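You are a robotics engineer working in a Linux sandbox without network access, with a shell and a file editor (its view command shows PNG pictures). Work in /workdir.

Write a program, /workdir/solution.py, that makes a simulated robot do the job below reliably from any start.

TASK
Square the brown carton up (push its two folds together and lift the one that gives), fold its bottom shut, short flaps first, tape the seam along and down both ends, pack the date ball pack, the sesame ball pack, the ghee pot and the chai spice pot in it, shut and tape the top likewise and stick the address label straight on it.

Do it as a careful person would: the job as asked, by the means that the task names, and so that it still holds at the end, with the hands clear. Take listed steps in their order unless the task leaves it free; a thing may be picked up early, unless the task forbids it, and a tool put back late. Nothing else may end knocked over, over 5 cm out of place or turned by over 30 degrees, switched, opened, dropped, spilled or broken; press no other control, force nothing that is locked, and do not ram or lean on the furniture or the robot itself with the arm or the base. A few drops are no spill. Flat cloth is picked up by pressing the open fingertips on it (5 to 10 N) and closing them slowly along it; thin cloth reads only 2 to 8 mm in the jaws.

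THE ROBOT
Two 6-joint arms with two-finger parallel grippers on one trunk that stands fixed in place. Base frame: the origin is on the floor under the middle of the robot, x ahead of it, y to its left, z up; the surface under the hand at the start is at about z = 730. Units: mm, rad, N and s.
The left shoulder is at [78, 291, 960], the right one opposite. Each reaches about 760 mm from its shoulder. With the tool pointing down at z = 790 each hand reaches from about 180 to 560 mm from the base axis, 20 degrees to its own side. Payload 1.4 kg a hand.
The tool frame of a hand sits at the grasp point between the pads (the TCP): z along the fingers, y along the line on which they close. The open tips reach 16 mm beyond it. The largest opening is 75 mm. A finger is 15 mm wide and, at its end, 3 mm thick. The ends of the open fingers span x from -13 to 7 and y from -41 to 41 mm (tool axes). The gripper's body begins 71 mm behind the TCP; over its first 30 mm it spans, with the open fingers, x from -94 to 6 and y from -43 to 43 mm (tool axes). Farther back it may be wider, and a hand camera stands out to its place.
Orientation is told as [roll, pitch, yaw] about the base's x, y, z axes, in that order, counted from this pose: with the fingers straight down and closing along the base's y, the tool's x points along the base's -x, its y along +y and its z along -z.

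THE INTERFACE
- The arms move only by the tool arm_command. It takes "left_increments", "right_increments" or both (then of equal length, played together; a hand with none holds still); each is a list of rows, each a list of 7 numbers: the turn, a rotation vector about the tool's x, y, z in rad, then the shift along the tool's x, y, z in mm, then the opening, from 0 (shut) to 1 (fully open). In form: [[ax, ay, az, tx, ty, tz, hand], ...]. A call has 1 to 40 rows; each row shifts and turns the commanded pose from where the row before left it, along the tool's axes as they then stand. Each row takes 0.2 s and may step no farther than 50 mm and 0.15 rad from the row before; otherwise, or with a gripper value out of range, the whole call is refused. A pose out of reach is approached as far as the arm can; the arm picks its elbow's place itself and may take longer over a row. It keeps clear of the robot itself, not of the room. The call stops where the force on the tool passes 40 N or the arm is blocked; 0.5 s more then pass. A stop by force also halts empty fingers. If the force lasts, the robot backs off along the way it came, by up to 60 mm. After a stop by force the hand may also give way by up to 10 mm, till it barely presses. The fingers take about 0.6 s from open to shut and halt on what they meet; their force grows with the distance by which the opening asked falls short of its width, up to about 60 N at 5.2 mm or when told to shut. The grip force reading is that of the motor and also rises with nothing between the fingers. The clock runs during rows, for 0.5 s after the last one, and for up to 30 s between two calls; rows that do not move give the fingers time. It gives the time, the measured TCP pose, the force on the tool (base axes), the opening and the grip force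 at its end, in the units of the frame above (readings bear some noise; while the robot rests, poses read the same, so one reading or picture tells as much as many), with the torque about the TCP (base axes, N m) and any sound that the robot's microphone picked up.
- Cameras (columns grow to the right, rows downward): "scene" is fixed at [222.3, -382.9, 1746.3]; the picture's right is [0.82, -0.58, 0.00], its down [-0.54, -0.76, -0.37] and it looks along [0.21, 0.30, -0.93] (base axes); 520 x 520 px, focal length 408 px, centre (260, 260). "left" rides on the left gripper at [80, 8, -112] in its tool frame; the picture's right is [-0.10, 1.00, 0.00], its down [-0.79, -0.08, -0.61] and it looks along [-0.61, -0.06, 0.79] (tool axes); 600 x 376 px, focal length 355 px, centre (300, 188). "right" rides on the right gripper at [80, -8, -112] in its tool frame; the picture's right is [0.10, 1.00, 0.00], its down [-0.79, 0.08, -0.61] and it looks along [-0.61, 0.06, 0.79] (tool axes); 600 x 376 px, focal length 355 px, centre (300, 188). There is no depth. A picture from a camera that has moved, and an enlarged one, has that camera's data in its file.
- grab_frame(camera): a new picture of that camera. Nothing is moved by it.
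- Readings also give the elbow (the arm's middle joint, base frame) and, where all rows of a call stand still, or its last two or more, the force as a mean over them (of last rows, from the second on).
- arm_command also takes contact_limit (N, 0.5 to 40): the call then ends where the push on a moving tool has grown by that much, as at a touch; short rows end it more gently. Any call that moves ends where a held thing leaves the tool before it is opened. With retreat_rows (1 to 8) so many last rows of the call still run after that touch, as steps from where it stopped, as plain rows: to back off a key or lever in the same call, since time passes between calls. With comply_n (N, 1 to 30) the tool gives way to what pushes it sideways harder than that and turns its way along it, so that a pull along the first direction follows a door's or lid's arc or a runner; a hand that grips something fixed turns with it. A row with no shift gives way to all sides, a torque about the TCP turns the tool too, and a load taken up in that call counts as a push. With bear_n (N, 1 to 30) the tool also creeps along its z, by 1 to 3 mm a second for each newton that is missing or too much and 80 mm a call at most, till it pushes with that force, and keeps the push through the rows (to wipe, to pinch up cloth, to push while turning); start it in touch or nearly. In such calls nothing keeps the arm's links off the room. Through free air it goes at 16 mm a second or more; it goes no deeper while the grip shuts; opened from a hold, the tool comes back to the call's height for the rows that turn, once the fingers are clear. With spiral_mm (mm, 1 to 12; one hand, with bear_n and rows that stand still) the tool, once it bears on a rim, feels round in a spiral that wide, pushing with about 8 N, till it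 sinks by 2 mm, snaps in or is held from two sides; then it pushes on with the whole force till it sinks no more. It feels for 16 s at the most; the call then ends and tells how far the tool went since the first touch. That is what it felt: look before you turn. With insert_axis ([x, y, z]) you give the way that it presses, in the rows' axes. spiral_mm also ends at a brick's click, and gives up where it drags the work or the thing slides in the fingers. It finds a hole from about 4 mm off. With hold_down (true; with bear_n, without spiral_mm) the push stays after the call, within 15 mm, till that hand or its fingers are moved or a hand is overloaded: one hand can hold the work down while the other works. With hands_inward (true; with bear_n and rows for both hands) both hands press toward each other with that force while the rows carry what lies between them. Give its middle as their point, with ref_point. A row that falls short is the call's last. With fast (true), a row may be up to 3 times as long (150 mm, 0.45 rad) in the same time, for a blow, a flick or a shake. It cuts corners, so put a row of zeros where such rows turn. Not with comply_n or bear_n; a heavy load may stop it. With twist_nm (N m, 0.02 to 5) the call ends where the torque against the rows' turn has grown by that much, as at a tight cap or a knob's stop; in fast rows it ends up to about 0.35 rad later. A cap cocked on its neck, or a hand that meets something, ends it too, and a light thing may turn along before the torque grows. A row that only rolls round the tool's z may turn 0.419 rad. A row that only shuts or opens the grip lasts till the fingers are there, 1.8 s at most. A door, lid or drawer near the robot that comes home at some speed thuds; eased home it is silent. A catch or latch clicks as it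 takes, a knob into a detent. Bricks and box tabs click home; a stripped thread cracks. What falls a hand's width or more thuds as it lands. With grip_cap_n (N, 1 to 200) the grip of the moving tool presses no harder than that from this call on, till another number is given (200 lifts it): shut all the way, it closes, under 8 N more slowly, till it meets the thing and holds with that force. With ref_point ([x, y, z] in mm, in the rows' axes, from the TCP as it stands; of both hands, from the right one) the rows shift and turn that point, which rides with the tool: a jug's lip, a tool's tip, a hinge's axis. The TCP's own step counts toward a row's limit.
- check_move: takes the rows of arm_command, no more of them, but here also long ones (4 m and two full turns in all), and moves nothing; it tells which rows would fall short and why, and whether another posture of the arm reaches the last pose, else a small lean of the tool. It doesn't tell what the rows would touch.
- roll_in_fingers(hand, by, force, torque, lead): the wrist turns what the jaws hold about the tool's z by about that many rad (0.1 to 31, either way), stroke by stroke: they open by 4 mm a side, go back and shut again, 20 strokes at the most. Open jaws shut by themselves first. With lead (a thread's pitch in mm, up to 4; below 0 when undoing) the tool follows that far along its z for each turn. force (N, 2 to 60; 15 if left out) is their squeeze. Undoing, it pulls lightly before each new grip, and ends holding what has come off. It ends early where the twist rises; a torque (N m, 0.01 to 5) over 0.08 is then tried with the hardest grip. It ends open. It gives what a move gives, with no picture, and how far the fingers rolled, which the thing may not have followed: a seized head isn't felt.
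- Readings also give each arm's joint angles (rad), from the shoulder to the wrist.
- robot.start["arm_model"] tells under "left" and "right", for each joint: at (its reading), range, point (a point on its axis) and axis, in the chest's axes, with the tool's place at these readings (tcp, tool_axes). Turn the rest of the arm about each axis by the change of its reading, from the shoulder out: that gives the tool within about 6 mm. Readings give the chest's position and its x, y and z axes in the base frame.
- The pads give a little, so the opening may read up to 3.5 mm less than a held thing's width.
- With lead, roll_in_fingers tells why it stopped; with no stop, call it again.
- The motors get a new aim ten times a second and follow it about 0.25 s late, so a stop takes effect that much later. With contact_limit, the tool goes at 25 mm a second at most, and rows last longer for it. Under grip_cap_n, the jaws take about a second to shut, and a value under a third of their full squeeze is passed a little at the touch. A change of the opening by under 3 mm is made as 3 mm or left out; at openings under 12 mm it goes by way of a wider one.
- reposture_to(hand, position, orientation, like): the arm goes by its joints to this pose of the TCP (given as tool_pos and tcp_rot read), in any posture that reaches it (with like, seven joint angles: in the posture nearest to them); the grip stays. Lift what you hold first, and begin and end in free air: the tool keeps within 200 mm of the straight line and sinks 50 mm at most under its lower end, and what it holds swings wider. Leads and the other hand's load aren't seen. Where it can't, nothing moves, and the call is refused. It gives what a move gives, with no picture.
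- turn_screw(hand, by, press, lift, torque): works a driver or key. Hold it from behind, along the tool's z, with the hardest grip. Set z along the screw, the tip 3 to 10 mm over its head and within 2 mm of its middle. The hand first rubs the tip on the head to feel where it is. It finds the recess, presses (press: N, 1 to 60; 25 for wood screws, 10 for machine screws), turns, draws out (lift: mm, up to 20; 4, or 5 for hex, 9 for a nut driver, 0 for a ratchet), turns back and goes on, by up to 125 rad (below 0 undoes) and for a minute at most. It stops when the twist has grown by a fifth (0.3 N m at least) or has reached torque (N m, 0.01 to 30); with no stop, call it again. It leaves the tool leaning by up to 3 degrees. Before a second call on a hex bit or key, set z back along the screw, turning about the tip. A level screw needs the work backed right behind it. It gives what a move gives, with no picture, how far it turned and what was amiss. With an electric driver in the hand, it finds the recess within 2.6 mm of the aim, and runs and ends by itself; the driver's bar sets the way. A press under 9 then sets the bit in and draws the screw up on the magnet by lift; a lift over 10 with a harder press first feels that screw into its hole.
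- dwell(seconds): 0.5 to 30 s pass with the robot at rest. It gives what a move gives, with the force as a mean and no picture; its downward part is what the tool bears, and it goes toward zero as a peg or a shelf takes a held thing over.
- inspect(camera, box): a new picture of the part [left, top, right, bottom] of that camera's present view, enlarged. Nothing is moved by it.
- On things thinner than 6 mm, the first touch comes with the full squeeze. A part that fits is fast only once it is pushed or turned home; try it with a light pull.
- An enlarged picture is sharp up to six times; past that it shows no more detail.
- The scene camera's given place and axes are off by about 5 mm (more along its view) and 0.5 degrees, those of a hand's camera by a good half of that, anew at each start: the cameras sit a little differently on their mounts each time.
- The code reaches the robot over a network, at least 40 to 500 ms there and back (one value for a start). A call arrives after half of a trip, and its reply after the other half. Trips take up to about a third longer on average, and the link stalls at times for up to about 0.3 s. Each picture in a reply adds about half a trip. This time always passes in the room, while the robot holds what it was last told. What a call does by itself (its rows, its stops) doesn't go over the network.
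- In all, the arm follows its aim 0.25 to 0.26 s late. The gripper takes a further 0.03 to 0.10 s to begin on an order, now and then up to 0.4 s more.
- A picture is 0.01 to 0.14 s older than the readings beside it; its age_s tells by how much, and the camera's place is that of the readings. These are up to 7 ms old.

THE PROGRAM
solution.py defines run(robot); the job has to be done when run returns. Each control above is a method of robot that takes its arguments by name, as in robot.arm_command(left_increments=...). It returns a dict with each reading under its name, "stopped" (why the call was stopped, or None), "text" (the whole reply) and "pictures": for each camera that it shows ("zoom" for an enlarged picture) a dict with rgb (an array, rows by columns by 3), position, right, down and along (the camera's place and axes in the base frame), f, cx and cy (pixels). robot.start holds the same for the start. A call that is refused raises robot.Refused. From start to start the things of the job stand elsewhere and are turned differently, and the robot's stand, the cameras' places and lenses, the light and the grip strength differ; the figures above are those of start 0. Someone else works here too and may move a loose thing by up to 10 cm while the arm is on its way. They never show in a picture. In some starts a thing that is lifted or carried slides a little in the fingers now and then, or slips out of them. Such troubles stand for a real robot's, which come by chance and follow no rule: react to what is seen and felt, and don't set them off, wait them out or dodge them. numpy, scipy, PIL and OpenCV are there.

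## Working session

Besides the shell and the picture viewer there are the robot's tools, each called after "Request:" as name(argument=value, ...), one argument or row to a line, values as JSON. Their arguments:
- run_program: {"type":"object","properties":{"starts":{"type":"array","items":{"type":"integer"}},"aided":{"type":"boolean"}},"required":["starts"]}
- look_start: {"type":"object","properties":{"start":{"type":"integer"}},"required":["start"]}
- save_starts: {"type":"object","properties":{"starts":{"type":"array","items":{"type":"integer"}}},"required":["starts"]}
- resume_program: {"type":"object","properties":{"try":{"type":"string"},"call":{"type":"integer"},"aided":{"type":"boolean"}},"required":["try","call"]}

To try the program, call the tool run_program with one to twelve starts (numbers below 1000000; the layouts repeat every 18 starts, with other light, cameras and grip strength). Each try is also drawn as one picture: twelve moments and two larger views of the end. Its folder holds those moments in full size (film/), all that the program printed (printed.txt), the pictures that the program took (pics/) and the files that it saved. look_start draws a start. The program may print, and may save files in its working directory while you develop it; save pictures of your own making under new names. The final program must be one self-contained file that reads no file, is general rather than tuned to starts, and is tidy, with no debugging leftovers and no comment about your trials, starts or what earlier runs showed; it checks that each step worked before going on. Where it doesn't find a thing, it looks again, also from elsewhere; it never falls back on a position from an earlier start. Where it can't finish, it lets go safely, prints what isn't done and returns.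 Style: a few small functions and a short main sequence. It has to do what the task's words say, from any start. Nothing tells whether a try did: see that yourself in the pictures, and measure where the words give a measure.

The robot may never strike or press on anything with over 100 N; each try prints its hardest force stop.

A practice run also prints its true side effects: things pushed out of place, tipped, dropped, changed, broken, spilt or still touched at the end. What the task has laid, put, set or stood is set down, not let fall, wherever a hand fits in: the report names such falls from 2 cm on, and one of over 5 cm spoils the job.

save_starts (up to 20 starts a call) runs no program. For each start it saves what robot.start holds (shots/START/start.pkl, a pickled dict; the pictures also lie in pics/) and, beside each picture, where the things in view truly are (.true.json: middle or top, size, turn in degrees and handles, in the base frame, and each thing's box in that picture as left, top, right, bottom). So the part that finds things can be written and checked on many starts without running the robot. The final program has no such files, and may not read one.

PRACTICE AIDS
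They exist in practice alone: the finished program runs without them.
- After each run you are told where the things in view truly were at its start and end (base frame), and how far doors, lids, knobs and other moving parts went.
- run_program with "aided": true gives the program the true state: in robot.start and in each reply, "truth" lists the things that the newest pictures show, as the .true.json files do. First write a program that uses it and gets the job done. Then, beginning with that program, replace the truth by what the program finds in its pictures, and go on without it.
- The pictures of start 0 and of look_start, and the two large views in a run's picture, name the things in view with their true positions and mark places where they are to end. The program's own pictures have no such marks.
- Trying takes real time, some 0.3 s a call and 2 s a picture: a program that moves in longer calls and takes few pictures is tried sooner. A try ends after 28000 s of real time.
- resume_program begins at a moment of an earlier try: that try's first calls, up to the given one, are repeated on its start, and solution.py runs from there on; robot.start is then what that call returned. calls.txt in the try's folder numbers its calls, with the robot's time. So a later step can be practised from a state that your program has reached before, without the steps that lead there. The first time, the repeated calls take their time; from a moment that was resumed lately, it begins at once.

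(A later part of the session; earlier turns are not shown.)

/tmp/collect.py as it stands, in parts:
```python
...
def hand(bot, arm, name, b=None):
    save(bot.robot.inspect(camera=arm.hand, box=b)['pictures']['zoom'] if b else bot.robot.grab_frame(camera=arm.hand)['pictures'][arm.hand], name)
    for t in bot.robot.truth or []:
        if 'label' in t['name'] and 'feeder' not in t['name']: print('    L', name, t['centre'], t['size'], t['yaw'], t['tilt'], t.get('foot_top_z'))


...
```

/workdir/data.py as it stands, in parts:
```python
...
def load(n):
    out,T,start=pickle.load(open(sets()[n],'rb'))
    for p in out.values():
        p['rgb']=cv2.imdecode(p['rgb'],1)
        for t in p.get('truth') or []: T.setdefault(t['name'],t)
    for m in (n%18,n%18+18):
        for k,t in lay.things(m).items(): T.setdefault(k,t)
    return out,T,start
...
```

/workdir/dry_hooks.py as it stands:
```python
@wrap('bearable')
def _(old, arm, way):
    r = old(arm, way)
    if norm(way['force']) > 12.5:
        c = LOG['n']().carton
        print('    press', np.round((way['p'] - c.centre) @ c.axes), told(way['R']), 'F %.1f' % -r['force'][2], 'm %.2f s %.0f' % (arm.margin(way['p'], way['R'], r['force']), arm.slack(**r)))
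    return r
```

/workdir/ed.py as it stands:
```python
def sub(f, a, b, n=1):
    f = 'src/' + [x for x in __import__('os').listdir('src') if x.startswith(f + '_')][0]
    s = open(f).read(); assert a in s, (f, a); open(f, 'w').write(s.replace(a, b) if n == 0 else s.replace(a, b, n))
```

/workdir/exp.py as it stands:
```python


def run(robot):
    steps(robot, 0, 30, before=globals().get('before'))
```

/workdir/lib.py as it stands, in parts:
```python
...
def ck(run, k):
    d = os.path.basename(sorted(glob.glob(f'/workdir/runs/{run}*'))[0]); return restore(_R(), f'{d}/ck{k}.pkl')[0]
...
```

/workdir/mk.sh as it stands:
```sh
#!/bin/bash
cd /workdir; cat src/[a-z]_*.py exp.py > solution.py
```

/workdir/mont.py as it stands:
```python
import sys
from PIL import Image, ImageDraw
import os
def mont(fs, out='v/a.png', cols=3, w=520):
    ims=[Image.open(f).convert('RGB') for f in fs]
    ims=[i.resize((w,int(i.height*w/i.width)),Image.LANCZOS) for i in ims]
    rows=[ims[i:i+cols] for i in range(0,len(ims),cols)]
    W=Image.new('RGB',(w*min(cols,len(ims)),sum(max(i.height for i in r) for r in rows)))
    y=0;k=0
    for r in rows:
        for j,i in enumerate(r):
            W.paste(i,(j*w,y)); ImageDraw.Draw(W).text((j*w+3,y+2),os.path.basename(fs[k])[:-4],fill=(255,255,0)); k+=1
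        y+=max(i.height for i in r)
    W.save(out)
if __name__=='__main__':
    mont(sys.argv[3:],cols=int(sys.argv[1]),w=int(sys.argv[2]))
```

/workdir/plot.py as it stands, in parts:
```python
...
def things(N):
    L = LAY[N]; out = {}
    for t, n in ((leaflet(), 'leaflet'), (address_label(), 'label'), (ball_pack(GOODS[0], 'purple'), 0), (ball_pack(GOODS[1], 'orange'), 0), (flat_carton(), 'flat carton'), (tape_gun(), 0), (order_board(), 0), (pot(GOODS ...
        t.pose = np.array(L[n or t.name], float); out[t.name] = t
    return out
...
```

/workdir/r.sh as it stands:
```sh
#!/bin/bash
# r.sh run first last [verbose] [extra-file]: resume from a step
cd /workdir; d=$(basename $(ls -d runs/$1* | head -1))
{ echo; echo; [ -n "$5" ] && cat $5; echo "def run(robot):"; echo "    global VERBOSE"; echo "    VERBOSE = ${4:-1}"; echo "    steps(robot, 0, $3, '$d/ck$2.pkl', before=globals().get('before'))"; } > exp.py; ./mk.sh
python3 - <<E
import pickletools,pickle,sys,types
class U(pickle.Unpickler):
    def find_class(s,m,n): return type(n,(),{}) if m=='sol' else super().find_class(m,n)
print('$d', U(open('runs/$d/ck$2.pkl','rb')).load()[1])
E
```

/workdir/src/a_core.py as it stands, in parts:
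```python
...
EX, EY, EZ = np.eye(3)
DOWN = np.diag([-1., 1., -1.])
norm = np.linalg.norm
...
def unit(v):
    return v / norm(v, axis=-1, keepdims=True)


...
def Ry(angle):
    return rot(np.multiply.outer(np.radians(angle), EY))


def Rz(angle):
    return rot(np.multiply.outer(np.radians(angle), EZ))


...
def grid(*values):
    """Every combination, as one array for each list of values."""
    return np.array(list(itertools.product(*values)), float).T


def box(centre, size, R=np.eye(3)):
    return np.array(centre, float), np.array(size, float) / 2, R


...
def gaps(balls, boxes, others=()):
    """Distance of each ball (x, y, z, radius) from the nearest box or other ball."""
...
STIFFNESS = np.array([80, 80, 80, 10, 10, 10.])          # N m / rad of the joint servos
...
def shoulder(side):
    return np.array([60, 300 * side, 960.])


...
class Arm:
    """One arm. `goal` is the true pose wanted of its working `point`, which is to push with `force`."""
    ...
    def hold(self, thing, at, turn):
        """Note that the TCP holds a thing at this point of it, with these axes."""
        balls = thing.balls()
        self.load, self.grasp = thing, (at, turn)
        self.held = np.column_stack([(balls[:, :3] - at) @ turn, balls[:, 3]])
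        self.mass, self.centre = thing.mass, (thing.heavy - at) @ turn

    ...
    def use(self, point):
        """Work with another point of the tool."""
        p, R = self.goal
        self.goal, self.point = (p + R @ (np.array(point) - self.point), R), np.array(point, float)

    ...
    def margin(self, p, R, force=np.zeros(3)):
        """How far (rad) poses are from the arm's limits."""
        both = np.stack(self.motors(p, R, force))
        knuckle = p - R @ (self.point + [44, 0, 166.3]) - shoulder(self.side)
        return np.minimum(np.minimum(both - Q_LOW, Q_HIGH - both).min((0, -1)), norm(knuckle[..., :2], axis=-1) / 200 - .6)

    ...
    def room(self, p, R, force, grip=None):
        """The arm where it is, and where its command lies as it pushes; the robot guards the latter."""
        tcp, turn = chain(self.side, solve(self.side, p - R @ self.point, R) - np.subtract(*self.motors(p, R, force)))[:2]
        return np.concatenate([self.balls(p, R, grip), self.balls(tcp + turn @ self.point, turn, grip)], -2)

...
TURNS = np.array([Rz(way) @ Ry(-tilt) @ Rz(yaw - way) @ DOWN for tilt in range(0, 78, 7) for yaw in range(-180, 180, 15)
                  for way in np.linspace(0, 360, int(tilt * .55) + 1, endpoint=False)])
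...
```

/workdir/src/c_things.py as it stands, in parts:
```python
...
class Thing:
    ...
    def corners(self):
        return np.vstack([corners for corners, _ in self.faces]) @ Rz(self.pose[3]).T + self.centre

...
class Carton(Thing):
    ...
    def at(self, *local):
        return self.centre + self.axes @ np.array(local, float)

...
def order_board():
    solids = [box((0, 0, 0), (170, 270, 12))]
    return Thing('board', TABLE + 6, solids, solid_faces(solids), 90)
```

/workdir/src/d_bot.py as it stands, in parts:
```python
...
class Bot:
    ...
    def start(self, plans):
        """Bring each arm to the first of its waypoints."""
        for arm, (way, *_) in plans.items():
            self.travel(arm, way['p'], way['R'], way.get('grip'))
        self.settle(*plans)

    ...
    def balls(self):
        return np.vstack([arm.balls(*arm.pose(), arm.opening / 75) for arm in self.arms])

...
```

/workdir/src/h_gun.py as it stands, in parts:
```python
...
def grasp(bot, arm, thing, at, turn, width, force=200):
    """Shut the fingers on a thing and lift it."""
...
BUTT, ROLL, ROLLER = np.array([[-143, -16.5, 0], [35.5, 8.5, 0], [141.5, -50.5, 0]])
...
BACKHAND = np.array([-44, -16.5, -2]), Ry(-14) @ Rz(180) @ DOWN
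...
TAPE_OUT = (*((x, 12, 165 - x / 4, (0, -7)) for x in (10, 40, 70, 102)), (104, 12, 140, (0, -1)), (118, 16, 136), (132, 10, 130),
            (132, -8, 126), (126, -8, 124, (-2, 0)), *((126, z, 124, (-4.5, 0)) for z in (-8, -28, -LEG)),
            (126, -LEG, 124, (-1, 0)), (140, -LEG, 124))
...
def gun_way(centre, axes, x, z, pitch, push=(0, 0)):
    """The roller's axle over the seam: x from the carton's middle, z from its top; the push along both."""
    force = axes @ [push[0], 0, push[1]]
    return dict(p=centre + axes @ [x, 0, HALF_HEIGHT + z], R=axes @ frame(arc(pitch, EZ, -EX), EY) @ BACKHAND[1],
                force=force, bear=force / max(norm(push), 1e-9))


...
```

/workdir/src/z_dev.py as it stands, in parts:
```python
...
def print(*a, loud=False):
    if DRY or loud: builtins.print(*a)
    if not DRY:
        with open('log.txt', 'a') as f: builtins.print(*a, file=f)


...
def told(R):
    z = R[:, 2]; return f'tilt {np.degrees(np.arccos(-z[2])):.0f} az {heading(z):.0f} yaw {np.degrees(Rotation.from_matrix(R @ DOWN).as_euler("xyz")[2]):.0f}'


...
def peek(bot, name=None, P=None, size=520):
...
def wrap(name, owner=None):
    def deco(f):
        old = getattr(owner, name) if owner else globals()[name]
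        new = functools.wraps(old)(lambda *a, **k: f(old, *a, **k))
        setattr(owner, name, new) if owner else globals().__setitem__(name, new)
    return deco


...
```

```bash
cd /workdir; grep -h 'crease felt' runs/095_start*/log.txt | tr '\n' ' '; echo; for s in 3 4 5 9 12 15; do echo == $s;  grep -E 'FAILED|!!|^#.*<<<' runs/095_start$s/log.txt | cut -c1-200; done
```

```text
  crease felt -2.0052736375547435   crease felt 7.975198658555572   crease felt 5.269064726669964   crease felt 9.55300001657035   crease felt 3.2638506149127755   crease felt 5.8444303959004795   crease felt 5.01650200412799   crease felt 2.9075430355083114   crease felt 8.016809592356106   crease felt 5.558289750923648   crease felt 5.536025120132231   crease felt 3.223276555626267   crease felt 9.232557988679668   crease felt 0.022063220096465004   crease felt 1.6804734812651279   crease felt 4.3286663990415075 
== 3
#2 square the carton up @112 t385 cpu 11 m 0.11 s -16r[ 265 -468  740] g 50 <<<
#6 crease the left short flap @219 t598 cpu 6 m 0.20 s -11l[ 294 -200  787] g 22 <<<
  !! 538 heard: rip, rip
  !! 546 heard: rip, rip
  !! 550 heard: rip, rip
  !! 584 heard: snap
  FAILED #11 @630 it does not stand that way up ['turn_over:1308', 'stand:1300']
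#14 draw the packs clear of the flaps @816 t1781 cpu 0 m 0.26 s -6l[ 385 -245  758] g 32 <<<
  !! 1164 heard: rip, rip
  !! 1172 heard: rip, rip
  !! 1208 heard: snap
== 4
#9 fold the bottom shut @302 t798 cpu 21 m 0.01r[ 509 -198  977] s -4r[392 -79 914] g 18 <<<
  !! 501 heard: rip, rip
  !! 512 heard: rip, rip
  !! 541 heard: snap
#14 draw the packs clear of the flaps @649 t1225 cpu 0 m 0.37 s -9l[ 498 -153  758] g 36 <<<
== 5
== 9
  FAILED #6 @240 the finger has missed the flap ['crease_short_flap:1381']
#6 crease the left short flap @205 t624 cpu 18 m 0.12 s 2 g -3l[332 -57 818] <<<
#8 stand the carton bottom up @324 t740 cpu 15 m -0.19r[ 584 -198  889] s 4 g 20 <<<
  !! 531 heard: rip, rip
  !! 539 heard: rip, rip
  !! 566 heard: snap
  FAILED #11 @591 a hand is held up ['turn_over:1308', 'stand:1295', 'lead:1239', 'follow:792']
#11 turn the carton over @579 t1267 cpu 29 m -0.19r[ 607 -190  815] s -7r[ 583 -162  893] g 9r[ 573 -203  832] <<<
#14 draw the packs clear of the flaps @704 t1422 cpu 0 m 0.14 s -6l[ 546 -163  758] g 46 <<<
  !! 749 stopped in row 3 (left hand): the held thing left the tool; the commanded pose is now the measured one
  FAILED #15 @749 the ghee pot has slipped from the fingers ['pack:1723', 'grasp:1491', 'go:766', 'move:735', 'heed:751']
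  !! 963 stopped in row 9 (right hand): the force on the tool passed its limit at 40 N (the readings are from after the stop); the commanded pose is now the me
  !! 1052 heard: rip, rip
  !! 1059 heard: rip, rip
  !! 1062 heard: rip, rip
  !! 1095 heard: snap
#18 tape the top @945 t2098 cpu 31 m 0.01r[ 574 -224  773] s 8 g 17 <<< rips 17 snaps 1
== 12
  !! 483 heard: snap, rip
== 15
```

```bash
cd /workdir; cat runs/095_start16/printed.txt | tail -30 | cut -c1-300; ls shots/16/pics; grep -c leant runs/09*/log.txt runs/07*/log.txt | grep -v ':0'; sed -n 1,60p src/e_look.py
```

```text
  FAILED #2 @162 it does not stay square ['square:1195']
  FAILED #7 @331 a hand is held up ['crease_short_flap:1375', 'follow:792']
  FAILED #7 @350 a hand is held up ['crease_short_flap:1375', 'follow:792']
  FAILED #7 @370 a hand is held up ['crease_short_flap:1375', 'follow:792']
000_left.json
000_left.png
000_left.true.json
000_right.json
000_right.png
000_right.true.json
000_scene.json
000_scene.png
000_scene.true.json
runs/095_start16/log.txt:121


# ---------------------------------------------------------------- looking

def viewpoints(bot, arm, marks, normals, count):
    """Poses as unlike each other as can be, from which the hand's camera sees some of the marks."""
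    rng = np.random.default_rng(bot.tries)
    p, R = rng.uniform((220, -600, 850), (560, 350, 1060), (24000, 3)), rng.choice(TURNS, 24000)
    at, axes = arm.camera(p - R @ arm.point, R)
    rays = marks - at[:, None]
    x, y, z = np.moveaxis(rays @ axes, -1, 0)
    seen = (abs(x) < .7 * z) & (-.42 * z < y) & (y < abs(x) * .5 - .2 * z) & (z < 620) & (dot(unit(rays), normals) < -.5)
    good = (seen.sum(1) >= 5) & (arm.margin(p, R) > .15)
    good[good] = arm.slack(R[good], p[good], bot.boxes(), others=bot.other(arm) + [0, 0, 0, 25]) > 30
    if not good.any():
        raise Failed(f'the {arm.hand} camera cannot be brought to see')
    p, R, seen = p[good], R[good], seen[good]
    traits = np.column_stack([solve(arm.side, p - R @ arm.point, R) * [2, 2, 2, 1, 1, .6], seen @ marks / seen.sum(1)[:, None] / 300])
    chosen = [seen.sum(1).argmax()]
    while len(chosen) < count:
        chosen.append((cdist(traits, traits[chosen]).min(1) * np.minimum(seen.sum(1), 12) ** .3).argmax())
    tour = [chosen.pop(0)]
    while chosen:
        tour.append(chosen.pop(cdist(traits[tour[-1:], :6], traits[chosen, :6]).argmin()))
    return zip(p[tour], R[tour])


def glance(bot, shapes, arms, reach, turn):
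    """Fit the shapes that a thing may have to new pictures, with the arms where they are. True if it is found."""
    name = shapes[0].name
    covered = [] if 'carton' in name else [b for other in {'leaflet', 'label', 'carton'} & set(bot.things) - {name} for b in bot.things[other].boxes()]
    bot.views = [bot.scene_view(np.vstack([shape.corners() for shape in shapes]), np.max(reach) + 15, covered), *map(bot.hand_view, arms)]
    pose, _, sure, shape = max(((*fit(bot.views, shape, reach, turn or shape.turn), shape) for shape in shapes), key=lambda found: found[1])
    if sure > 1:
        shape.pose, bot.things[name] = pose, shape
    return sure > 1


def locate(bot, *shapes, arms=(), reach=110, turn=None):
    """Find a thing near where it was; else with the arms out of the way; else with a hand's camera, further off."""
    thing, wide = shapes[0], np.maximum(reach, 190)
    if glance(bot, shapes, arms, reach, turn):
        return bot.things[thing.name]
    bot.park()
    if glance(bot, shapes, (), wide, turn):
        return bot.things[thing.name]
    arm = bot.left if thing.centre[1] > -100 else bot.right
    marks = thing.centre + np.column_stack([*grid(*[np.linspace(-100, 100, 5)] * 2), np.zeros(25)])
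    for p, R in viewpoints(bot, arm, marks, EZ, 5):
        bot.travel(arm, p, R, 1)
        if glance(bot, shapes, [arm], wide, turn):
            return bot.things[thing.name]
    raise Failed(f'the {thing.name} is not to be seen')


def approach(bot, thing, plan):
    """Bring the hands to the start of a plan, made anew whenever the thing turns out to have been moved."""
    confirmed = False
    for _ in range(4):
        plans, before = plan(), thing.pose
```

View /workdir/runs/095_start16/film.png

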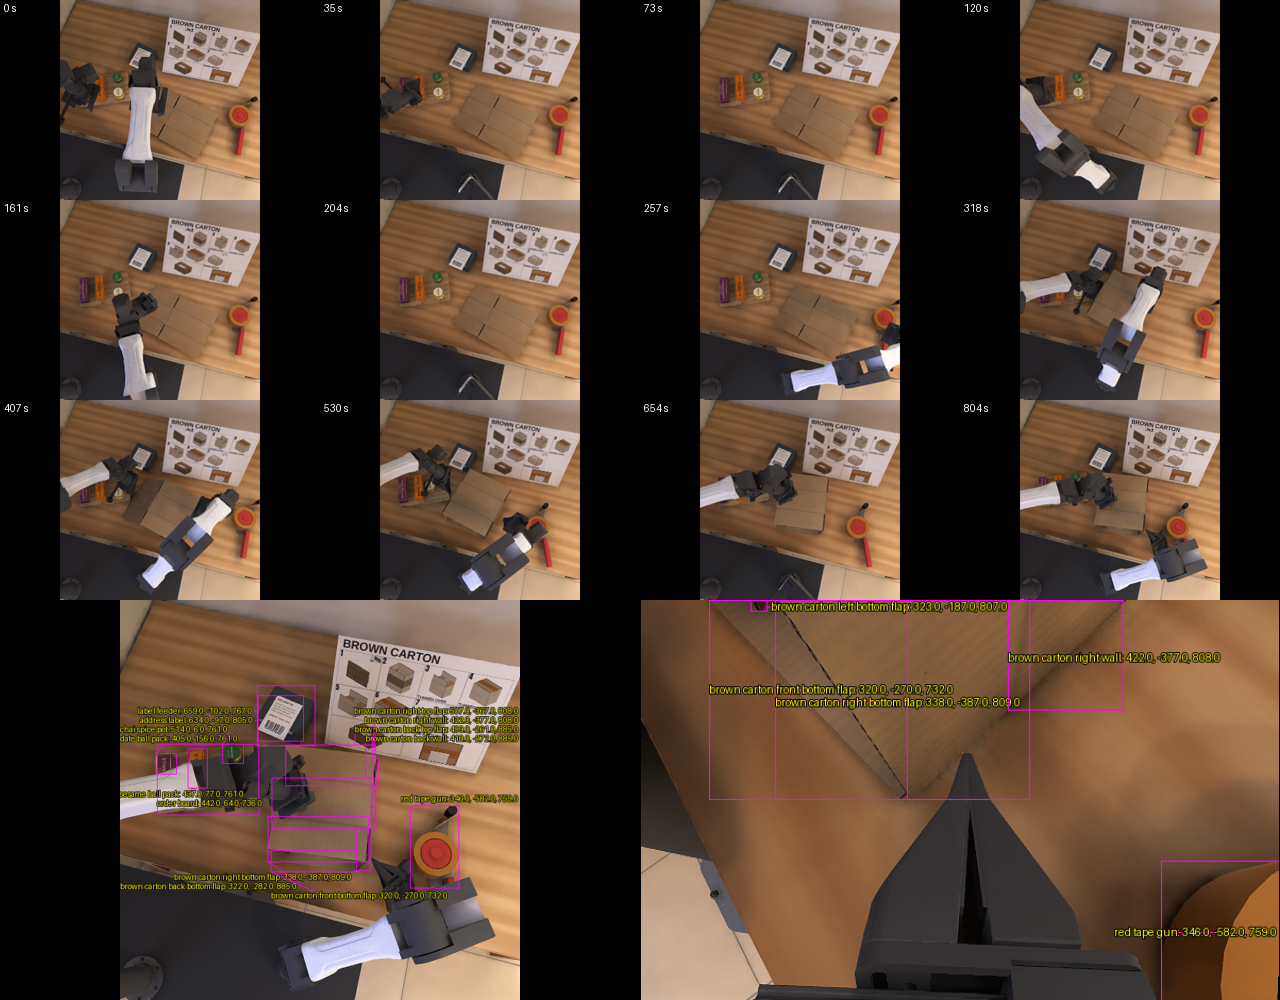

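```bash
cd /workdir; python3 - <<E
import pickle,json
L=pickle.load(open('v/lay.pkl','rb'))
import numpy as np
np.set_printoptions(precision=0,suppress=True,linewidth=200)
for k in (L if isinstance(L,dict) else range(len(L))):
    print(k, {n[:5]:np.round(np.array(v)[[0,1,3]]).astype(int).tolist() for n,v in L[k].items() if n[:4] in ('leaf','cart','tape','boar','labe')})
E
python3 mont.py 3 420 shots/16/pics/000_scene.png shots/16/pics/000_left.png shots/8/pics/000_scene.png shots/8/pics/000_left.png shots/3/pics/000_scene.png shots/3/pics/000_left.png; grep -l leant runs/*/printed.txt runs/*/log.txt | head
```

```text
0 {'tape ': [428, -613, 8], 'label': [694, -15, 18], 'leafl': [634, -348, 5], 'board': [461, 201, -75]}
1 {'tape ': [326, -613, 10], 'label': [587, -53, -3], 'leafl': [518, -377, 0], 'board': [327, 119, -148]}
2 {'tape ': [390, -555, 0], 'label': [594, -20, 0], 'leafl': [614, -330, 0], 'board': [320, 205, 176]}
3 {'tape ': [366, -558, -18], 'label': [545, -45, -12], 'leafl': [574, -384, 0], 'board': [297, 128, -167]}
4 {'tape ': [466, -481, 12], 'label': [636, -29, 0], 'leafl': [670, -315, -1], 'board': [409, 178, 68]}
5 {'tape ': [479, -567, 0], 'label': [744, -23, 2], 'leafl': [659, -336, 1], 'board': [576, 200, -115]}
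6 {'tape ': [370, -524, 5], 'label': [635, -10, 20], 'leafl': [561, -325, 2], 'board': [434, 131, -12]}
7 {'tape ': [430, -497, -10], 'label': [632, 49, -14], 'leafl': [611, -265, 0], 'board': [352, 222, 161]}
8 {'tape ': [395, -492, 0], 'label': [612, 22, 24], 'leafl': [614, -280, 0], 'board': [376, 231, -153]}
9 {'tape ': [415, -580, -3], 'label': [679, -27, 0], 'leafl': [642, -324, -5], 'board': [427, 134, 102]}
10 {'tape ': [440, -505, 0], 'label': [644, 30, 0], 'leafl': [663, -282, 0], 'board': [513, 251, -105]}
11 {'tape ': [406, -494, 9], 'label': [587, -12, 21], 'leafl': [605, -335, 0], 'board': [345, 136, 71]}
12 {'tape ': [515, -535, -6], 'label': [716, 37, 12], 'leafl': [709, -266, -2], 'board': [515, 214, -17]}
13 {'tape ': [444, -512, -2], 'label': [648, -33, -7], 'leafl': [663, -345, 3], 'board': [464, 185, -15]}
14 {'tape ': [527, -464, -5], 'label': [694, 30, 11], 'leafl': [727, -288, 3], 'board': [495, 225, -16]}
15 {'tape ': [508, -442, -8], 'label': [718, 19, 15], 'leafl': [715, -277, 0], 'board': [465, 211, 41]}
16 {'tape ': [432, -669, -1], 'label': [634, -97, -11], 'leafl': [633, -433, 2], 'board': [443, 57, 22]}
17 {'tape ': [443, -630, 16], 'label': [663, -50, -12], 'leafl': [646, -383, 3], 'board': [419, 96, 39]}
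runs/055_start8/printed.txt
runs/072_start8/printed.txt
runs/095_start16/log.txt
```

View /workdir/v/a.png

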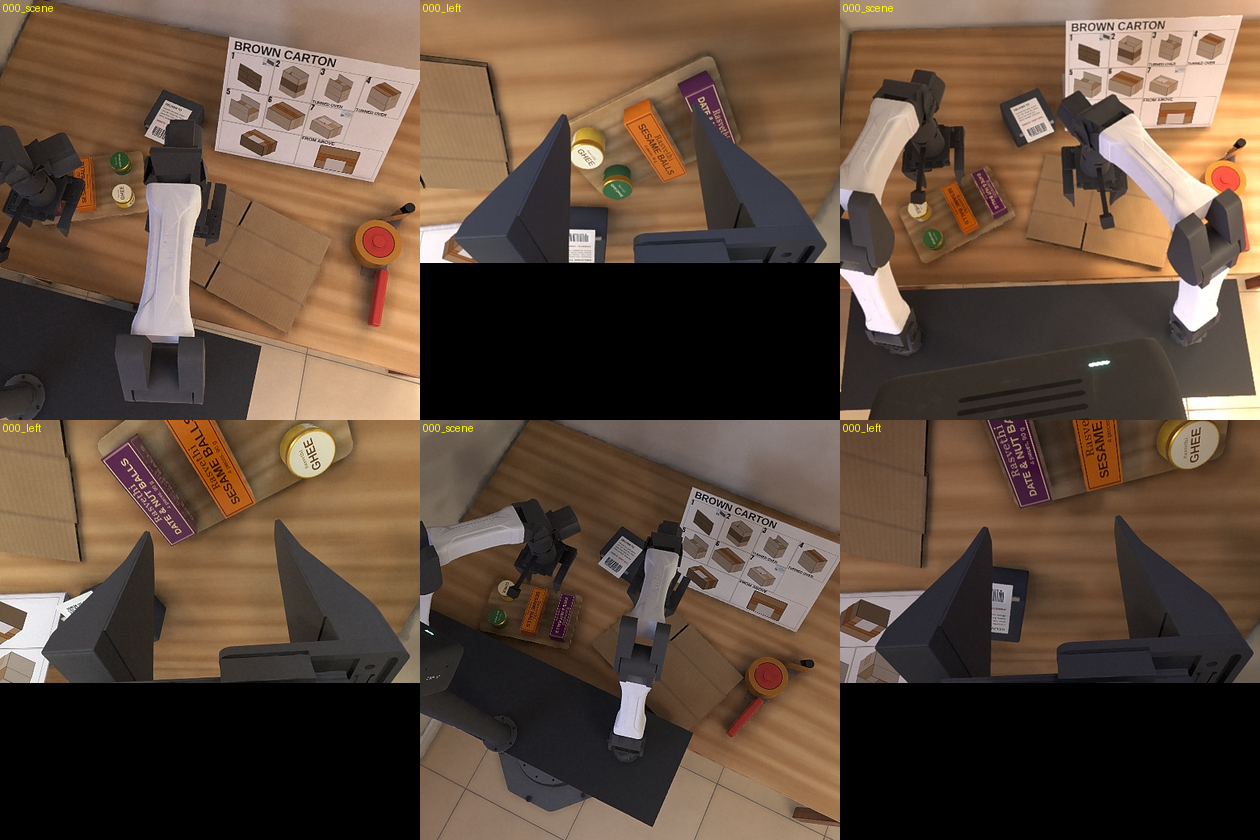

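```bash
cd /workdir; cat lib.py; cat dry.py | head -80; sed -n 60,220p src/e_look.py
```

```text
import os, glob, pickle, sys
os.environ['OMP_NUM_THREADS'] = '1'
src = ''.join(open(f).read() for f in sorted(glob.glob('/workdir/src/[a-z]_*.py')))
exec(compile(src, '/workdir/solution.py', 'exec'), globals())
DRY = True; register()
class _R:
    start = {}; Refused = KeyError
def ck(run, k):
    d = os.path.basename(sorted(glob.glob(f'/workdir/runs/{run}*'))[0]); return restore(_R(), f'{d}/ck{k}.pkl')[0]
def seen(f):
    vs, thing, pose, truth = pickle.load(open(f, 'rb')); views = []
    for jpg, pic, position, axes, gain, free in vs:
        v = View(dict(pic, rgb=cv2.imdecode(jpg, 1)), position, axes, gain); v.free = cv2.imdecode(free, 0); views.append(v)
    return views, thing, pose, truth
print = builtins.print
"""Dry run of the steps against an ideal robot; no physics.  dry.py first-last layouts..."""
import sys, pickle, numpy as np, os, time
os.chdir('/workdir'); import glob; src = ''.join(open(f).read() for f in sorted(glob.glob('src/[a-z]_*.py'))); LAY = pickle.load(open('v/lay.pkl', 'rb'))
first, last = map(int, sys.argv[1].split('-'))
for N in map(int, sys.argv[2:]):
    os.makedirs(f'/tmp/dry/{N}', exist_ok=True); os.chdir(f'/tmp/dry/{N}')
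    G = {'__name__': 'dry'}; exec(compile(src, '/workdir/solution.py', 'exec'), G); G['DRY'] = True; G['VERBOSE'] = int(os.environ.get('V', 0))
    class Fake:
        Refused = KeyError
        def __init__(s): s.start = pickle.load(open(f'/workdir/shots/{N}/start.pkl', 'rb')); s.rows = 0
        def reply(s, **k):
            bot = G['LOG']['n'](); r = dict(s.start); r['text'] = 'clock: 0' + ' rip snap' * (bot.right.mass > 0 and len(bot.heard) < 40); r['stopped'] = None; r['truth'] = None
            s.rows += max([len(v) for n, v in k.items() if 'increments' in n] + [0]) + 4; r['clock'] = round(s.rows * .2)
            for a in bot.arms:
                q = a.motors(*a.goal, a.force)[0]; p, R = G['chain'](a.side, q)[:2]
                r[a.hand + '_joint angles'] = np.insert(q, 2, 0); r[a.hand + '_tool_pos'] = p; r[a.hand + '_tcp_rot'] = G['Rotation'].from_matrix(R @ G['DOWN']).as_euler('xyz')
                w = 0
                for t in bot.things.values():
                    if np.linalg.norm(t.centre - a.goal[0]) < 70 and t.name.endswith(('pack', 'pot', 'gun')): w = 22 if 'gun' in t.name else t.size[1] - 1
                r[a.hand + '_opening'] = max(75 * a.grip, w, getattr(s, a.hand + 'w') if a.mass else 0); s.__dict__[a.hand + 'w'] = r[a.hand + '_opening']
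            r['pictures'] = {k: s.start['pictures']['scene'] for k in ('zoom', 'scene', 'left', 'right')}
            return r
        def __getattr__(s, n): return s.reply
    def survey(bot):
        L, g = LAY[N], G
        for t, n in ((g['leaflet'](), 'leaflet'), (g['address_label'](), 'label'), (g['ball_pack'](g['GOODS'][0], 'purple'), 0), (g['ball_pack'](g['GOODS'][1], 'orange'), 0),
                     (g['flat_carton'](), 'flat carton'), (g['tape_gun'](), 0), (g['order_board'](), 0), (g['pot'](g['GOODS'][2], 'cream', 42, .07), 0), (g['pot'](g['GOODS'][3], 'green', 38, .04), 0)):
            t.pose = np.array(L[n or t.name], float); bot.things[t.name] = t
        bot.gun_home = bot.things['tape gun'].pose; bot.park()
    G['STEPS'] = (('survey', survey), *G['STEPS'][1:]); G['MOST_TRIES'] = 1
    if os.path.exists('/workdir/dry_hooks.py'): exec(open('/workdir/dry_hooks.py').read(), G)
    print('=== layout', N); t = time.time()
    bot = G['steps'](Fake(), 0, last, ck=f'../../tmp/dry/{N}/ck{first}.pkl' if first else None)
    print('station', getattr(bot, 'station', None), getattr(bot, 'bay', None), 'real', round(time.time() - t))
        plans, before = plan(), thing.pose
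        bot.start(plans)
        there = glance(bot, [thing], plans, 110, None) or confirmed
        if not there:
            locate(bot, thing)
        turn = Rz((thing.pose[3] - before[3] + 90) % 180 - 90)
        confirmed = norm(thing.centre - before[:3]) < 15 and turn[0, 0] > .99
        if there and confirmed:
            for way in itertools.chain(*plans.values()):
                way['p'], way['R'] = thing.centre + turn @ (way['p'] - before[:3]), turn @ way['R']
            bot.move({arm: ways[:1] for arm, ways in plans.items()})
            return plans
    raise Failed(f'the {thing.name} does not stay in its place')


def read_flaps(bot, kind, *angles):
    """Look at which of these angles the two upper flaps of a kind stand; in doubt, at the one that is expected."""
    bot.park()
    carton = locate(bot, bot.carton)

    def score(flap, angle):
        judges = (Judge(bot.views, [plate_face(carton.plate(*flap, a))], carton.plates({flap: a}), carton.pose, 3)
                  for a in range(angle - 5, angle + 5, 3))
        return max((judge.evidence(carton.pose[None]) - .06).sum() for judge in judges) + .7 * (angle == carton.angles[flap])
    for flap in (1, kind, 1), (1, kind, -1):
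        carton.angles[flap] = max(angles, key=functools.partial(score, flap))
    return {side: carton.angles[1, kind, side] for side in (1, -1)}


# ---------------------------------------------------------------- calibration

def lens_rays(view, pixels):
    return np.concatenate([(pixels - view.middle) / view.f, np.ones_like(pixels[..., :1])], -1)


class Print:
    """A printed flat face as the scene camera saw it, to be found again by the hands' cameras."""

    def __init__(self, view, corners):
        self.view, self.centre, self.corners = view, corners.mean(0), corners
        a, b = corners[0] - corners[3], corners[0] - corners[1]
        self.normal = unit(np.cross(a, b))
        self.normal *= np.sign(self.normal @ (view.position - self.centre))
        pitch = min(max(norm(a), norm(b)) / 220, 1)
        x, y = np.meshgrid(*(np.arange(-norm(side) / 2 - 90, norm(side) / 2 + 90, pitch) for side in (a, b)))
        self.points = self.centre + x[..., None] * unit(a) + y[..., None] * unit(b)
        inside = (abs(x) < norm(a) / 2 - 6 * pitch) & (abs(y) < norm(b) / 2 - 6 * pitch)
        self.image, free = self.flatten(view)
        mask = cv2.erode(free, np.ones((21, 21))) * inside
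        self.keys = cv2.SIFT_create().detectAndCompute(self.image, mask)
        corners = cv2.goodFeaturesToTrack(self.image, 80, .02, 14, mask=mask)
        self.spots = np.zeros((0, 2), int) if corners is None else corners[:, 0].astype(int)

    def flatten(self, view):
        return view.sample(cv2.cvtColor(view.picture['rgb'], cv2.COLOR_RGB2GRAY), self.points), view.sample(view.free, self.points)

    def match(self, view):
        """Rays of the scene camera and of this view to the same spots of the print; None if it is not in view."""
        image, free = self.flatten(view)
        keys = cv2.SIFT_create().detectAndCompute(image, free)
        if min(len(keys[0]), len(self.keys[0])) < 8:
            return None
        pairs = np.float32([(self.keys[0][a.queryIdx].pt, keys[0][a.trainIdx].pt) for a, b in
                            cv2.BFMatcher().knnMatch(self.keys[1], keys[1], 2) if a.distance < .85 * b.distance])
        warp, agree = cv2.findHomography(pairs[:, 0], pairs[:, 1], cv2.RANSAC, 3) if len(pairs) >= 8 else (None, None)
        if warp is None or agree.sum() < 7:
            return None
        pixels = cv2.warpPerspective(np.float32(view.project(self.points)), warp, image.shape[::-1], borderValue=(-9, -9),
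                                     flags=cv2.INTER_LINEAR | cv2.WARP_INVERSE_MAP)
        image = cv2.remap(cv2.cvtColor(view.picture['rgb'], cv2.COLOR_RGB2GRAY), pixels, None, cv2.INTER_CUBIC)
        mine, its = (blur(np.log(np.float32(i) + 8), 1.3) - blur(np.log(np.float32(i) + 8), 5) for i in (self.image, image))
        pairs = []
        for x, y in self.spots:
            alike = cv2.matchTemplate(its[y - 19:y + 20, x - 19:x + 20], mine[y - 13:y + 14, x - 13:x + 14], cv2.TM_CCOEFF_NORMED)
            _, best, _, (i, j) = cv2.minMaxLoc(alike)
            if best > .8 and 0 < i < 12 and 0 < j < 12:
                dx, dy = ((c - a) / (4 * b - 2 * a - 2 * c + 1e-9) for a, b, c in (alike[j, i - 1:i + 2], alike[j - 1:j + 2, i]))
                at = (x + i - 6 + dx, y + j - 6 + dy)
                pairs.append((self.view.project(self.points[y, x]), [cv2.getRectSubPix(c, (1, 1), at)[0, 0] for c in cv2.split(pixels)]))
        pairs = np.float32(pairs)
        agree = cv2.findHomography(pairs[:, 0], pairs[:, 1], cv2.RANSAC, 1)[1] if len(pairs) >= 10 else None
        if agree is None or agree.sum() < 10:
            return None
        pairs = pairs[agree[:, 0] > 0]
        pairs = pairs[np.linspace(0, len(pairs) - 1, 12).astype(int)]
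        return lens_rays(self.view, pairs[:, 0]), lens_rays(view, pairs[:, 1])


ARM_SPREAD = np.r_[[.05] * 6, [12] * 3, [.017] * 2, [3] * 3, [.007] * 3]
SCENE_SPREAD = np.r_[[6] * 3, [.01] * 3]
LEAFLET_SPREAD = 15, .03, .005


def adjust(bot, prints, matches):
    """Fit the errors of both arms and of the scene camera to the matches. Returns the typical miss in pixels."""
    spread = np.r_[SCENE_SPREAD, ARM_SPREAD, ARM_SPREAD, LEAFLET_SPREAD]

    def misses(x):
        bot.scene_error, bot.left.errors, bot.right.errors, sheet = np.split(x * spread, (6, 23, 40))
        eye, axes = bot.scene_camera(bot.scene)
        centres, normals = np.array([(p.centre, p.normal) for p in prints]).transpose(1, 0, 2)
        centres[0] += sheet[0] * EX
        normals[0] = rot([0, sheet[2], sheet[1]]) @ normals[0]
        found = []
        for arm in bot.arms:
            q, k, far, near = map(np.array, zip(*matches[arm]))
            rays = far @ axes.T
            points = eye + rays * (dot(centres[k] - eye, normals[k])[:, None] / dot(rays, normals[k, None]))[..., None]
            at, turn = arm.camera(*arm.tool(q))
            local = (points - at[:, None]) @ turn
            found.append(355 * (local / local[..., 2:] - near)[..., :2].reshape(len(q), -1))
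        return np.sqrt((np.vstack(found) ** 2).mean(1, keepdims=True)), np.vstack(found)

    x = np.zeros(len(spread))
    for doubt in (60, 15, 4, 1.5, 1.5):
        weights = .5 / (1 + (misses(x)[0] / doubt) ** 2)
        x = least_squares(lambda x: np.append(weights * misses(x)[1], x), x, max_nfev=4).x
    return np.median(misses(x)[0])


def calibrate(bot):
    """Show the leaflet, the label and the packs to the hands' cameras, and work out where the hands truly are."""
    tops = [bot.things[name].corners()[-4:] for name in ('leaflet', 'label', *GOODS[:2])]
    prints = [Print(bot.scene_view(corners, 30), corners) for corners in tops]
    marks = [(p.centre + a * (p.corners[0] - p.corners[3]) + b * (p.corners[0] - p.corners[1]), p.normal) for p in prints
             for a in np.linspace(-.36, .36, 5) for b in (np.linspace(-.36, .33, 4) if p is prints[0] else [0])]
    matches = {arm: [] for arm in bot.arms}
    for arm in bot.arms:
        arm.grip = 0
        for p, R in viewpoints(bot, arm, *map(np.array, zip(*marks)), 14):
            bot.travel(arm, p, R)
            view = bot.hand_view(arm)
            matches[arm] += [(arm.q, k, *rays) for k, rays in enumerate(p.match(view) for p in prints) if rays]
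        bot.park(arm)
    if min(map(len, matches.values())) < 6 or adjust(bot, prints, matches) > 2:
        raise Failed('the cameras do not agree')
    for arm in bot.arms:
        arm.goal = arm.pose()


GOODS = 'date ball pack', 'sesame ball pack', 'ghee pot', 'chai spice pot'


def survey(bot):
    """Find everything roughly, calibrate on it, and then find it closely."""
    bot.room.update(low=box((600, 0, 780), (760, 1400, 90)), high=box((760, -330, 870), (400, 560, 280)))
    bot.park()
    for thing in (leaflet(), address_label(), ball_pack(GOODS[0], 'purple'), ball_pack(GOODS[1], 'orange')):
        locate(bot, thing, reach=(300, 500))
    del bot.room['high']
    bot.room['low'] = box((600, 0, 760), (800, 1400, 60))
    calibrate(bot)
    for thing in bot.things.values():
        locate(bot, thing, reach=28, turn=5)
    packs = np.mean([bot.things[name].centre[:2] for name in GOODS[:2]], 0)
    for thing, near, reach in ((flat_carton(), (420, -230), 190), (tape_gun(), (420, -550), 190), (order_board(), packs, 110),
                               (pot(GOODS[2], 'cream', 42, .07), packs, 230), (pot(GOODS[3], 'green', 38, .04), packs, 230)):
        thing.pose[:2] = near
        locate(bot, thing, reach=reach)
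    del bot.room['low']
    bot.gun_home = bot.things['tape gun'].pose
```

```bash
cd /workdir; rm -f dry_hooks.py; cat > t.py <<E
from lib import *
LAY = pickle.load(open('v/lay.pkl', 'rb'))
S={n:pickle.load(open(f'shots/{n}/start.pkl','rb')) for n in range(18)}
print(np.array([S[n]['pictures']['scene']['position'] for n in range(18)]).round().T)
print(np.array([S[n]['left_tool_pos'] for n in range(18)]).round().T)
arm=Arm('left',S[0])
for way in (0,8,25):
  for r,z,tilt in ((245,10,0),(180,10,0),(200,80,20),(300,200,60),(330,300,80)):
    turn=Rz(way); p=shoulder(1)+turn@[r,0,z]; R=turn@Ry(-tilt)@DOWN
    B=arm.balls(p,R,1.); worst=[]
    for n in range(18):
      w=0
      for m in range(18):
        b=order_board(); b.pose=np.array(LAY[n]['board'],float); C=b.corners()[-4:]+45*EZ
        P=np.array([C[0]+a*(C[1]-C[0])+c*(C[3]-C[0]) for a in np.linspace(.05,.95,6) for c in np.linspace(.05,.95,6)])
        eye=np.array(S[m]['pictures']['scene']['position'])+[0,LAY[n]['leaflet'][1]-LAY[m]['leaflet'][1],0]
        u=unit(P-eye); d=norm(np.cross((B[:,:3]-eye)[None],u[:,None]),axis=-1)-B[:,3]
        w+=(d.min(1)<0).mean()/18
      worst.append(w)
    print(way,r,z,tilt,'m %.2f'%arm.margin(p,R),'ymax %.0f xmin %.0f'%((B[:,1]+B[:,3]).max(),(B[:,0]-B[:,3]).min()),np.round(100*np.array(worst)).astype(int))
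E
python3 t.py
```

```text
[[  222.    29.   188.   -44.   100.  -227.   138.   123.    48.  -202.   112.   154.   208.    33.   269.   262.   127.    67.]
 [ -383.  -773.  -324.  -367.   188.  -753.  -730. -1032.   -14. -1377.   115.    24.   184. -1265.   -88.   -38.  -346.  -663.]
 [ 1746.  1486.  1807.  2132.  1833.  2294.  1500.  1674.  1780.  1768.  1824.  1753.  1815.  2050.  1825.  1849.  1768.  1531.]]
[[ 287.  316.  344.  327.  259.  258.  270.  294.  385.  278.  233.  308.  250.  263.  381.  246.  273.  321.]
 [ 170.  114.  192.   64.  467.  469.  450.  160.  213.  436.  493.  132.  476.  459.  250.  480.   30.   99.]
 [ 989.  990.  946.  948.  978.  946.  946. 1018.  946.  997.  988.  988.  945.  998.  946.  974.  947.  946.]]
0 245 10 0 m 0.19 ymax 360 xmin 39 [0 0 2 0 0 0 0 6 6 0 5 0 4 1 4 5 0 0]
0 180 10 0 m 0.18 ymax 360 xmin -15 [0 0 3 0 1 0 0 7 8 0 2 0 0 0 1 3 0 0]
0 200 80 20 m 0.19 ymax 360 xmin -68 [0 0 2 0 0 0 0 4 5 0 1 0 0 0 0 2 0 0]
0 300 200 60 m 0.21 ymax 360 xmin -98 [0 0 0 0 0 0 0 4 3 0 2 0 2 0 2 2 0 0]
0 330 300 80 m 0.19 ymax 360 xmin -97 [0 0 0 0 0 0 0 2 2 0 2 0 2 0 2 1 0 0]
8 245 10 0 m 0.19 ymax 404 xmin 39 [0 0 0 0 0 0 0 2 2 0 1 0 1 0 1 1 0 0]
8 180 10 0 m 0.18 ymax 395 xmin -15 [0 0 1 0 0 0 0 3 3 0 1 0 0 0 0 1 0 0]
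8 200 80 20 m 0.19 ymax 394 xmin -67 [0 0 0 0 0 0 0 2 2 0 0 0 0 0 0 0 0 0]
8 300 200 60 m 0.21 ymax 397 xmin -97 [0 0 0 0 0 0 0 2 1 0 0 0 1 0 1 0 0 0]
8 330 300 80 m 0.19 ymax 396 xmin -96 [0 0 0 0 0 0 0 0 0 0 0 0 1 0 0 0 0 0]
25 245 10 0 m 0.19 ymax 492 xmin 37 [0 0 0 0 0 0 0 0 0 0 0 0 0 0 0 0 0 0]
25 180 10 0 m 0.18 ymax 465 xmin -12 [0 0 0 0 0 0 0 0 0 0 0 0 0 0 0 0 0 0]
25 200 80 20 m 0.19 ymax 460 xmin -60 [0 0 0 0 0 0 0 0 0 0 0 0 0 0 0 0 0 0]
25 300 200 60 m 0.21 ymax 471 xmin -87 [0 0 0 0 0 0 0 0 0 0 0 0 0 0 0 0 0 0]
25 330 300 80 m 0.19 ymax 477 xmin -86 [0 0 0 0 0 0 0 0 0 0 0 0 0 0 0 0 0 0]
```

```bash
cd /workdir; cat > t.py <<E
from ed import sub
sub('a', """    for some in np.array_split(np.float32(others).reshape(-1, 4), 8) if len(others) else ():
        squares = (points ** 2).sum(0) + (some[:, :3] ** 2).sum(1)[:, None] - 2 * some[:, :3] @ points
        best = np.minimum(best, (np.sqrt(abs(squares)) - some[:, 3:]).min(0, initial=500))
""", """    others = np.reshape(others, (-1, 4))
    for radius in np.unique(others[:, 3]):
        near = KDTree(others[others[:, 3] == radius, :3]).query(points.T, distance_upper_bound=radius + 110)[0]
        best = np.minimum(best, near - radius)
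""")
sub('a', "from scipy.spatial.distance", "from scipy.spatial import KDTree\nfrom scipy.spatial.distance")
sub('d', "'wall': box((500, 640, 1000), (1500, 200, 1000))}", "'wall': box((500, max(440, self.left.goal[0][1] + 60) + 100, 1000), (1500, 200, 1000))}")
sub('d', "Rz(25 if arm.side > 0 else -112)", "Rz(6 if arm.side > 0 else -112)")
E
cp src/a_core.py /tmp/a_core_old.py; cat > t2.py <<E
from lib import *
import resource
bot=ck('095_start5',10)
right=bot.right; right.hold(bot.things['tape gun'],*BACKHAND); right.use((ROLLER - right.grasp[0]) @ right.grasp[1])
c=bot.carton
O=np.vstack([right.room(w['p'],w['R'],w['force']) for w in [gun_way(c.centre,c.axes,*s) for s in TAPE_OUT[1::2]]])
print(O.shape,len(np.unique(O[:,3])),len(TURNS))
for n in (300,3000):
  for OO in (O,O[:260]):
    B=bot.left.balls(c.at(60,-63,56)+0*TURNS[:n,0],TURNS[::2][:n]); t=time.process_time(); g=gaps(B,(),OO); print(B.shape,len(OO),time.process_time()-t,g.min(-1).mean())
E
python3 t2.py; python3 t.py; python3 t2.py
```

```text
(1834, 4) 13 6240
(300, 81, 4) 1834 0.14675281299999998 -29.650924599965414
(300, 81, 4) 260 0.010006928000000026 -23.469013829231262
(3000, 81, 4) 1834 1.445729333 -17.530901909033457
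(3000, 81, 4) 260 0.16130441399999995 -0.6008563799858093
(1834, 4) 13 6240
(300, 81, 4) 1834 0.06851473300000005 -29.65004521843685
(300, 81, 4) 260 0.032981625000000014 -23.46956361867481
(3000, 81, 4) 1834 0.6186872050000001 -17.530637364296908
(3000, 81, 4) 260 0.2975077589999999 -0.601120935733281
```

```bash
cd /workdir; python3 - <<E
from ed import sub
sub('h', "grid((-10, 25, 60, 90), (-63,)", "grid((30, 90), (-63,)")
E
cat > x.py <<E
MOST_TRIES = 1
@wrap('follow', Bot)
def _(old, bot, plans, *a, **k):
    for i, ways in enumerate(zip(*plans.values())):
        old(bot, {arm: [w] for arm, w in zip(plans, ways)}, *a, **k)
        for arm, w in zip(plans, ways): print('    plan', arm.hand[0], told(arm.goal[1]), 'f', arm.force, 'trim', arm.trim * STIFFNESS)
        peek(bot)
E
./r.sh 095_start0 6 6 2 x.py
```

```text
095_start0 222
```

Request:
resume_program(
  try="095_start0",
  call=222,
  aided=true,
)

```text
start 0: the program ran to its end; ended at 581 s after 52 calls; force stops 0; side effects: none; picture: runs/096_start0/film.png
truly, at the start (base frame, mm): brown carton middle [407.0, -113.0, 732.0], turned -91.0 degrees; date ball pack middle [558.0, 227.0, 761.0], turned -75.0 degrees; brown carton inside top [362.0, -112.0, 808.0], turned -91.0 degrees; sesame ball pack middle [476.0, 205.0, 761.0], turned -75.0 degrees; ghee pot middle [373.0, 224.0, 763.0], turned -75.0 degrees; chai spice pot middle [396.0, 137.0, 761.0], turned -75.0 degrees; address label middle [694.0, -15.0, 805.0], turned -72.0 degrees; brown carton left bottom flap middle [323.0, -77.0, 738.0], turned to 0.0 degrees (shut 90.0, open 0.0); brown carton front bottom flap middle [318.0, -112.0, 732.0], turned to 0.0 degrees (shut 90.0, open 0.0); brown carton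 left wall middle [408.0, -78.0, 738.0], turned to 2.0 degrees (shut 90.0, open 0.0); brown carton back bottom flap middle [316.0, -262.0, 741.0], turned to 0.0 degrees (shut 90.0, open 0.0); brown carton back wall middle [405.0, -263.0, 741.0], turned to 178.0 degrees (shut 90.0, open 0.0); brown carton left top flap middle [493.0, -79.0, 738.0], turned to 0.0 degrees (shut 90.0, open 0.0); brown carton front top flap middle [496.0, -115.0, 732.0], turned to 0.0 degrees (shut 90.0, open 0.0); order board middle [461.0, 201.0, 736.0], turned -75.0 degrees; brown carton back top flap middle [493.0, -265.0, 741.0], turned to 0.0 degrees (shut 90.0, open 0.0)
truly, at the end (base frame, mm): brown carton middle [415.0, -147.0, 732.0], turned -80.0 degrees; date ball pack middle [558.0, 227.0, 761.0], turned -75.0 degrees; sesame ball pack middle [476.0, 205.0, 761.0], turned -75.0 degrees; ghee pot middle [373.0, 224.0, 763.0], turned -75.0 degrees; chai spice pot middle [396.0, 137.0, 761.0], turned -75.0 degrees; address label middle [694.0, -15.0, 805.0], turned -72.0 degrees; order board middle [461.0, 201.0, 736.0], turned -75.0 degrees; brown carton left wall middle [396.0, -35.0, 809.0], turned to 91.7 degrees (shut 90.0, open 0.0); brown carton left top flap middle [479.0, -21.0, 809.0], turned to 1.1 degrees (shut 90.0, open 0.0); brown carton left bottom flap middle [318.0, -64.0, 809.0], turned to 24.3 degrees (shut 90.0, open 0.0)
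truly, parts that move: brown carton left bottom flap turns from 90 (shut) to 0 (open) degrees: 0 at the start, 0 to 49.7 on the way, 24.3 at the end; brown carton front bottom flap turns from 90 (shut) to 0 (open) degrees: 0 at the start, 0 to 1.3 on the way, 1.3 at the end; brown carton left wall turns from 90 (shut) to 0 (open) degrees: 2 at the start, 2 to 135 on the way, 91.7 at the end; brown carton back bottom flap turns from 90 (shut) to 0 (open) degrees: 0 at the start, -13.2 to 0 on the way, -1.3 at the end; brown carton back wall turns from 90 (shut) to 0 (open) degrees: 178 at the start, 45 to 178 on the way, 88.3 at the end; brown carton left top flap turns from 90 (shut) to 0 (open) degrees: 0 at the start, 0 to 4 on the way, 1.1 at the end; brown carton front top flap turns from 90 (shut) to 0 (open) degrees: 0 at the start, 0 to 0.1 on the way, 0 at the end; brown carton back top flap turns from 90 (shut) to 0 (open) degrees: 0 at the start, -0.2 to 0 on the way, -0.2 at the end
END 7 @ 274
```

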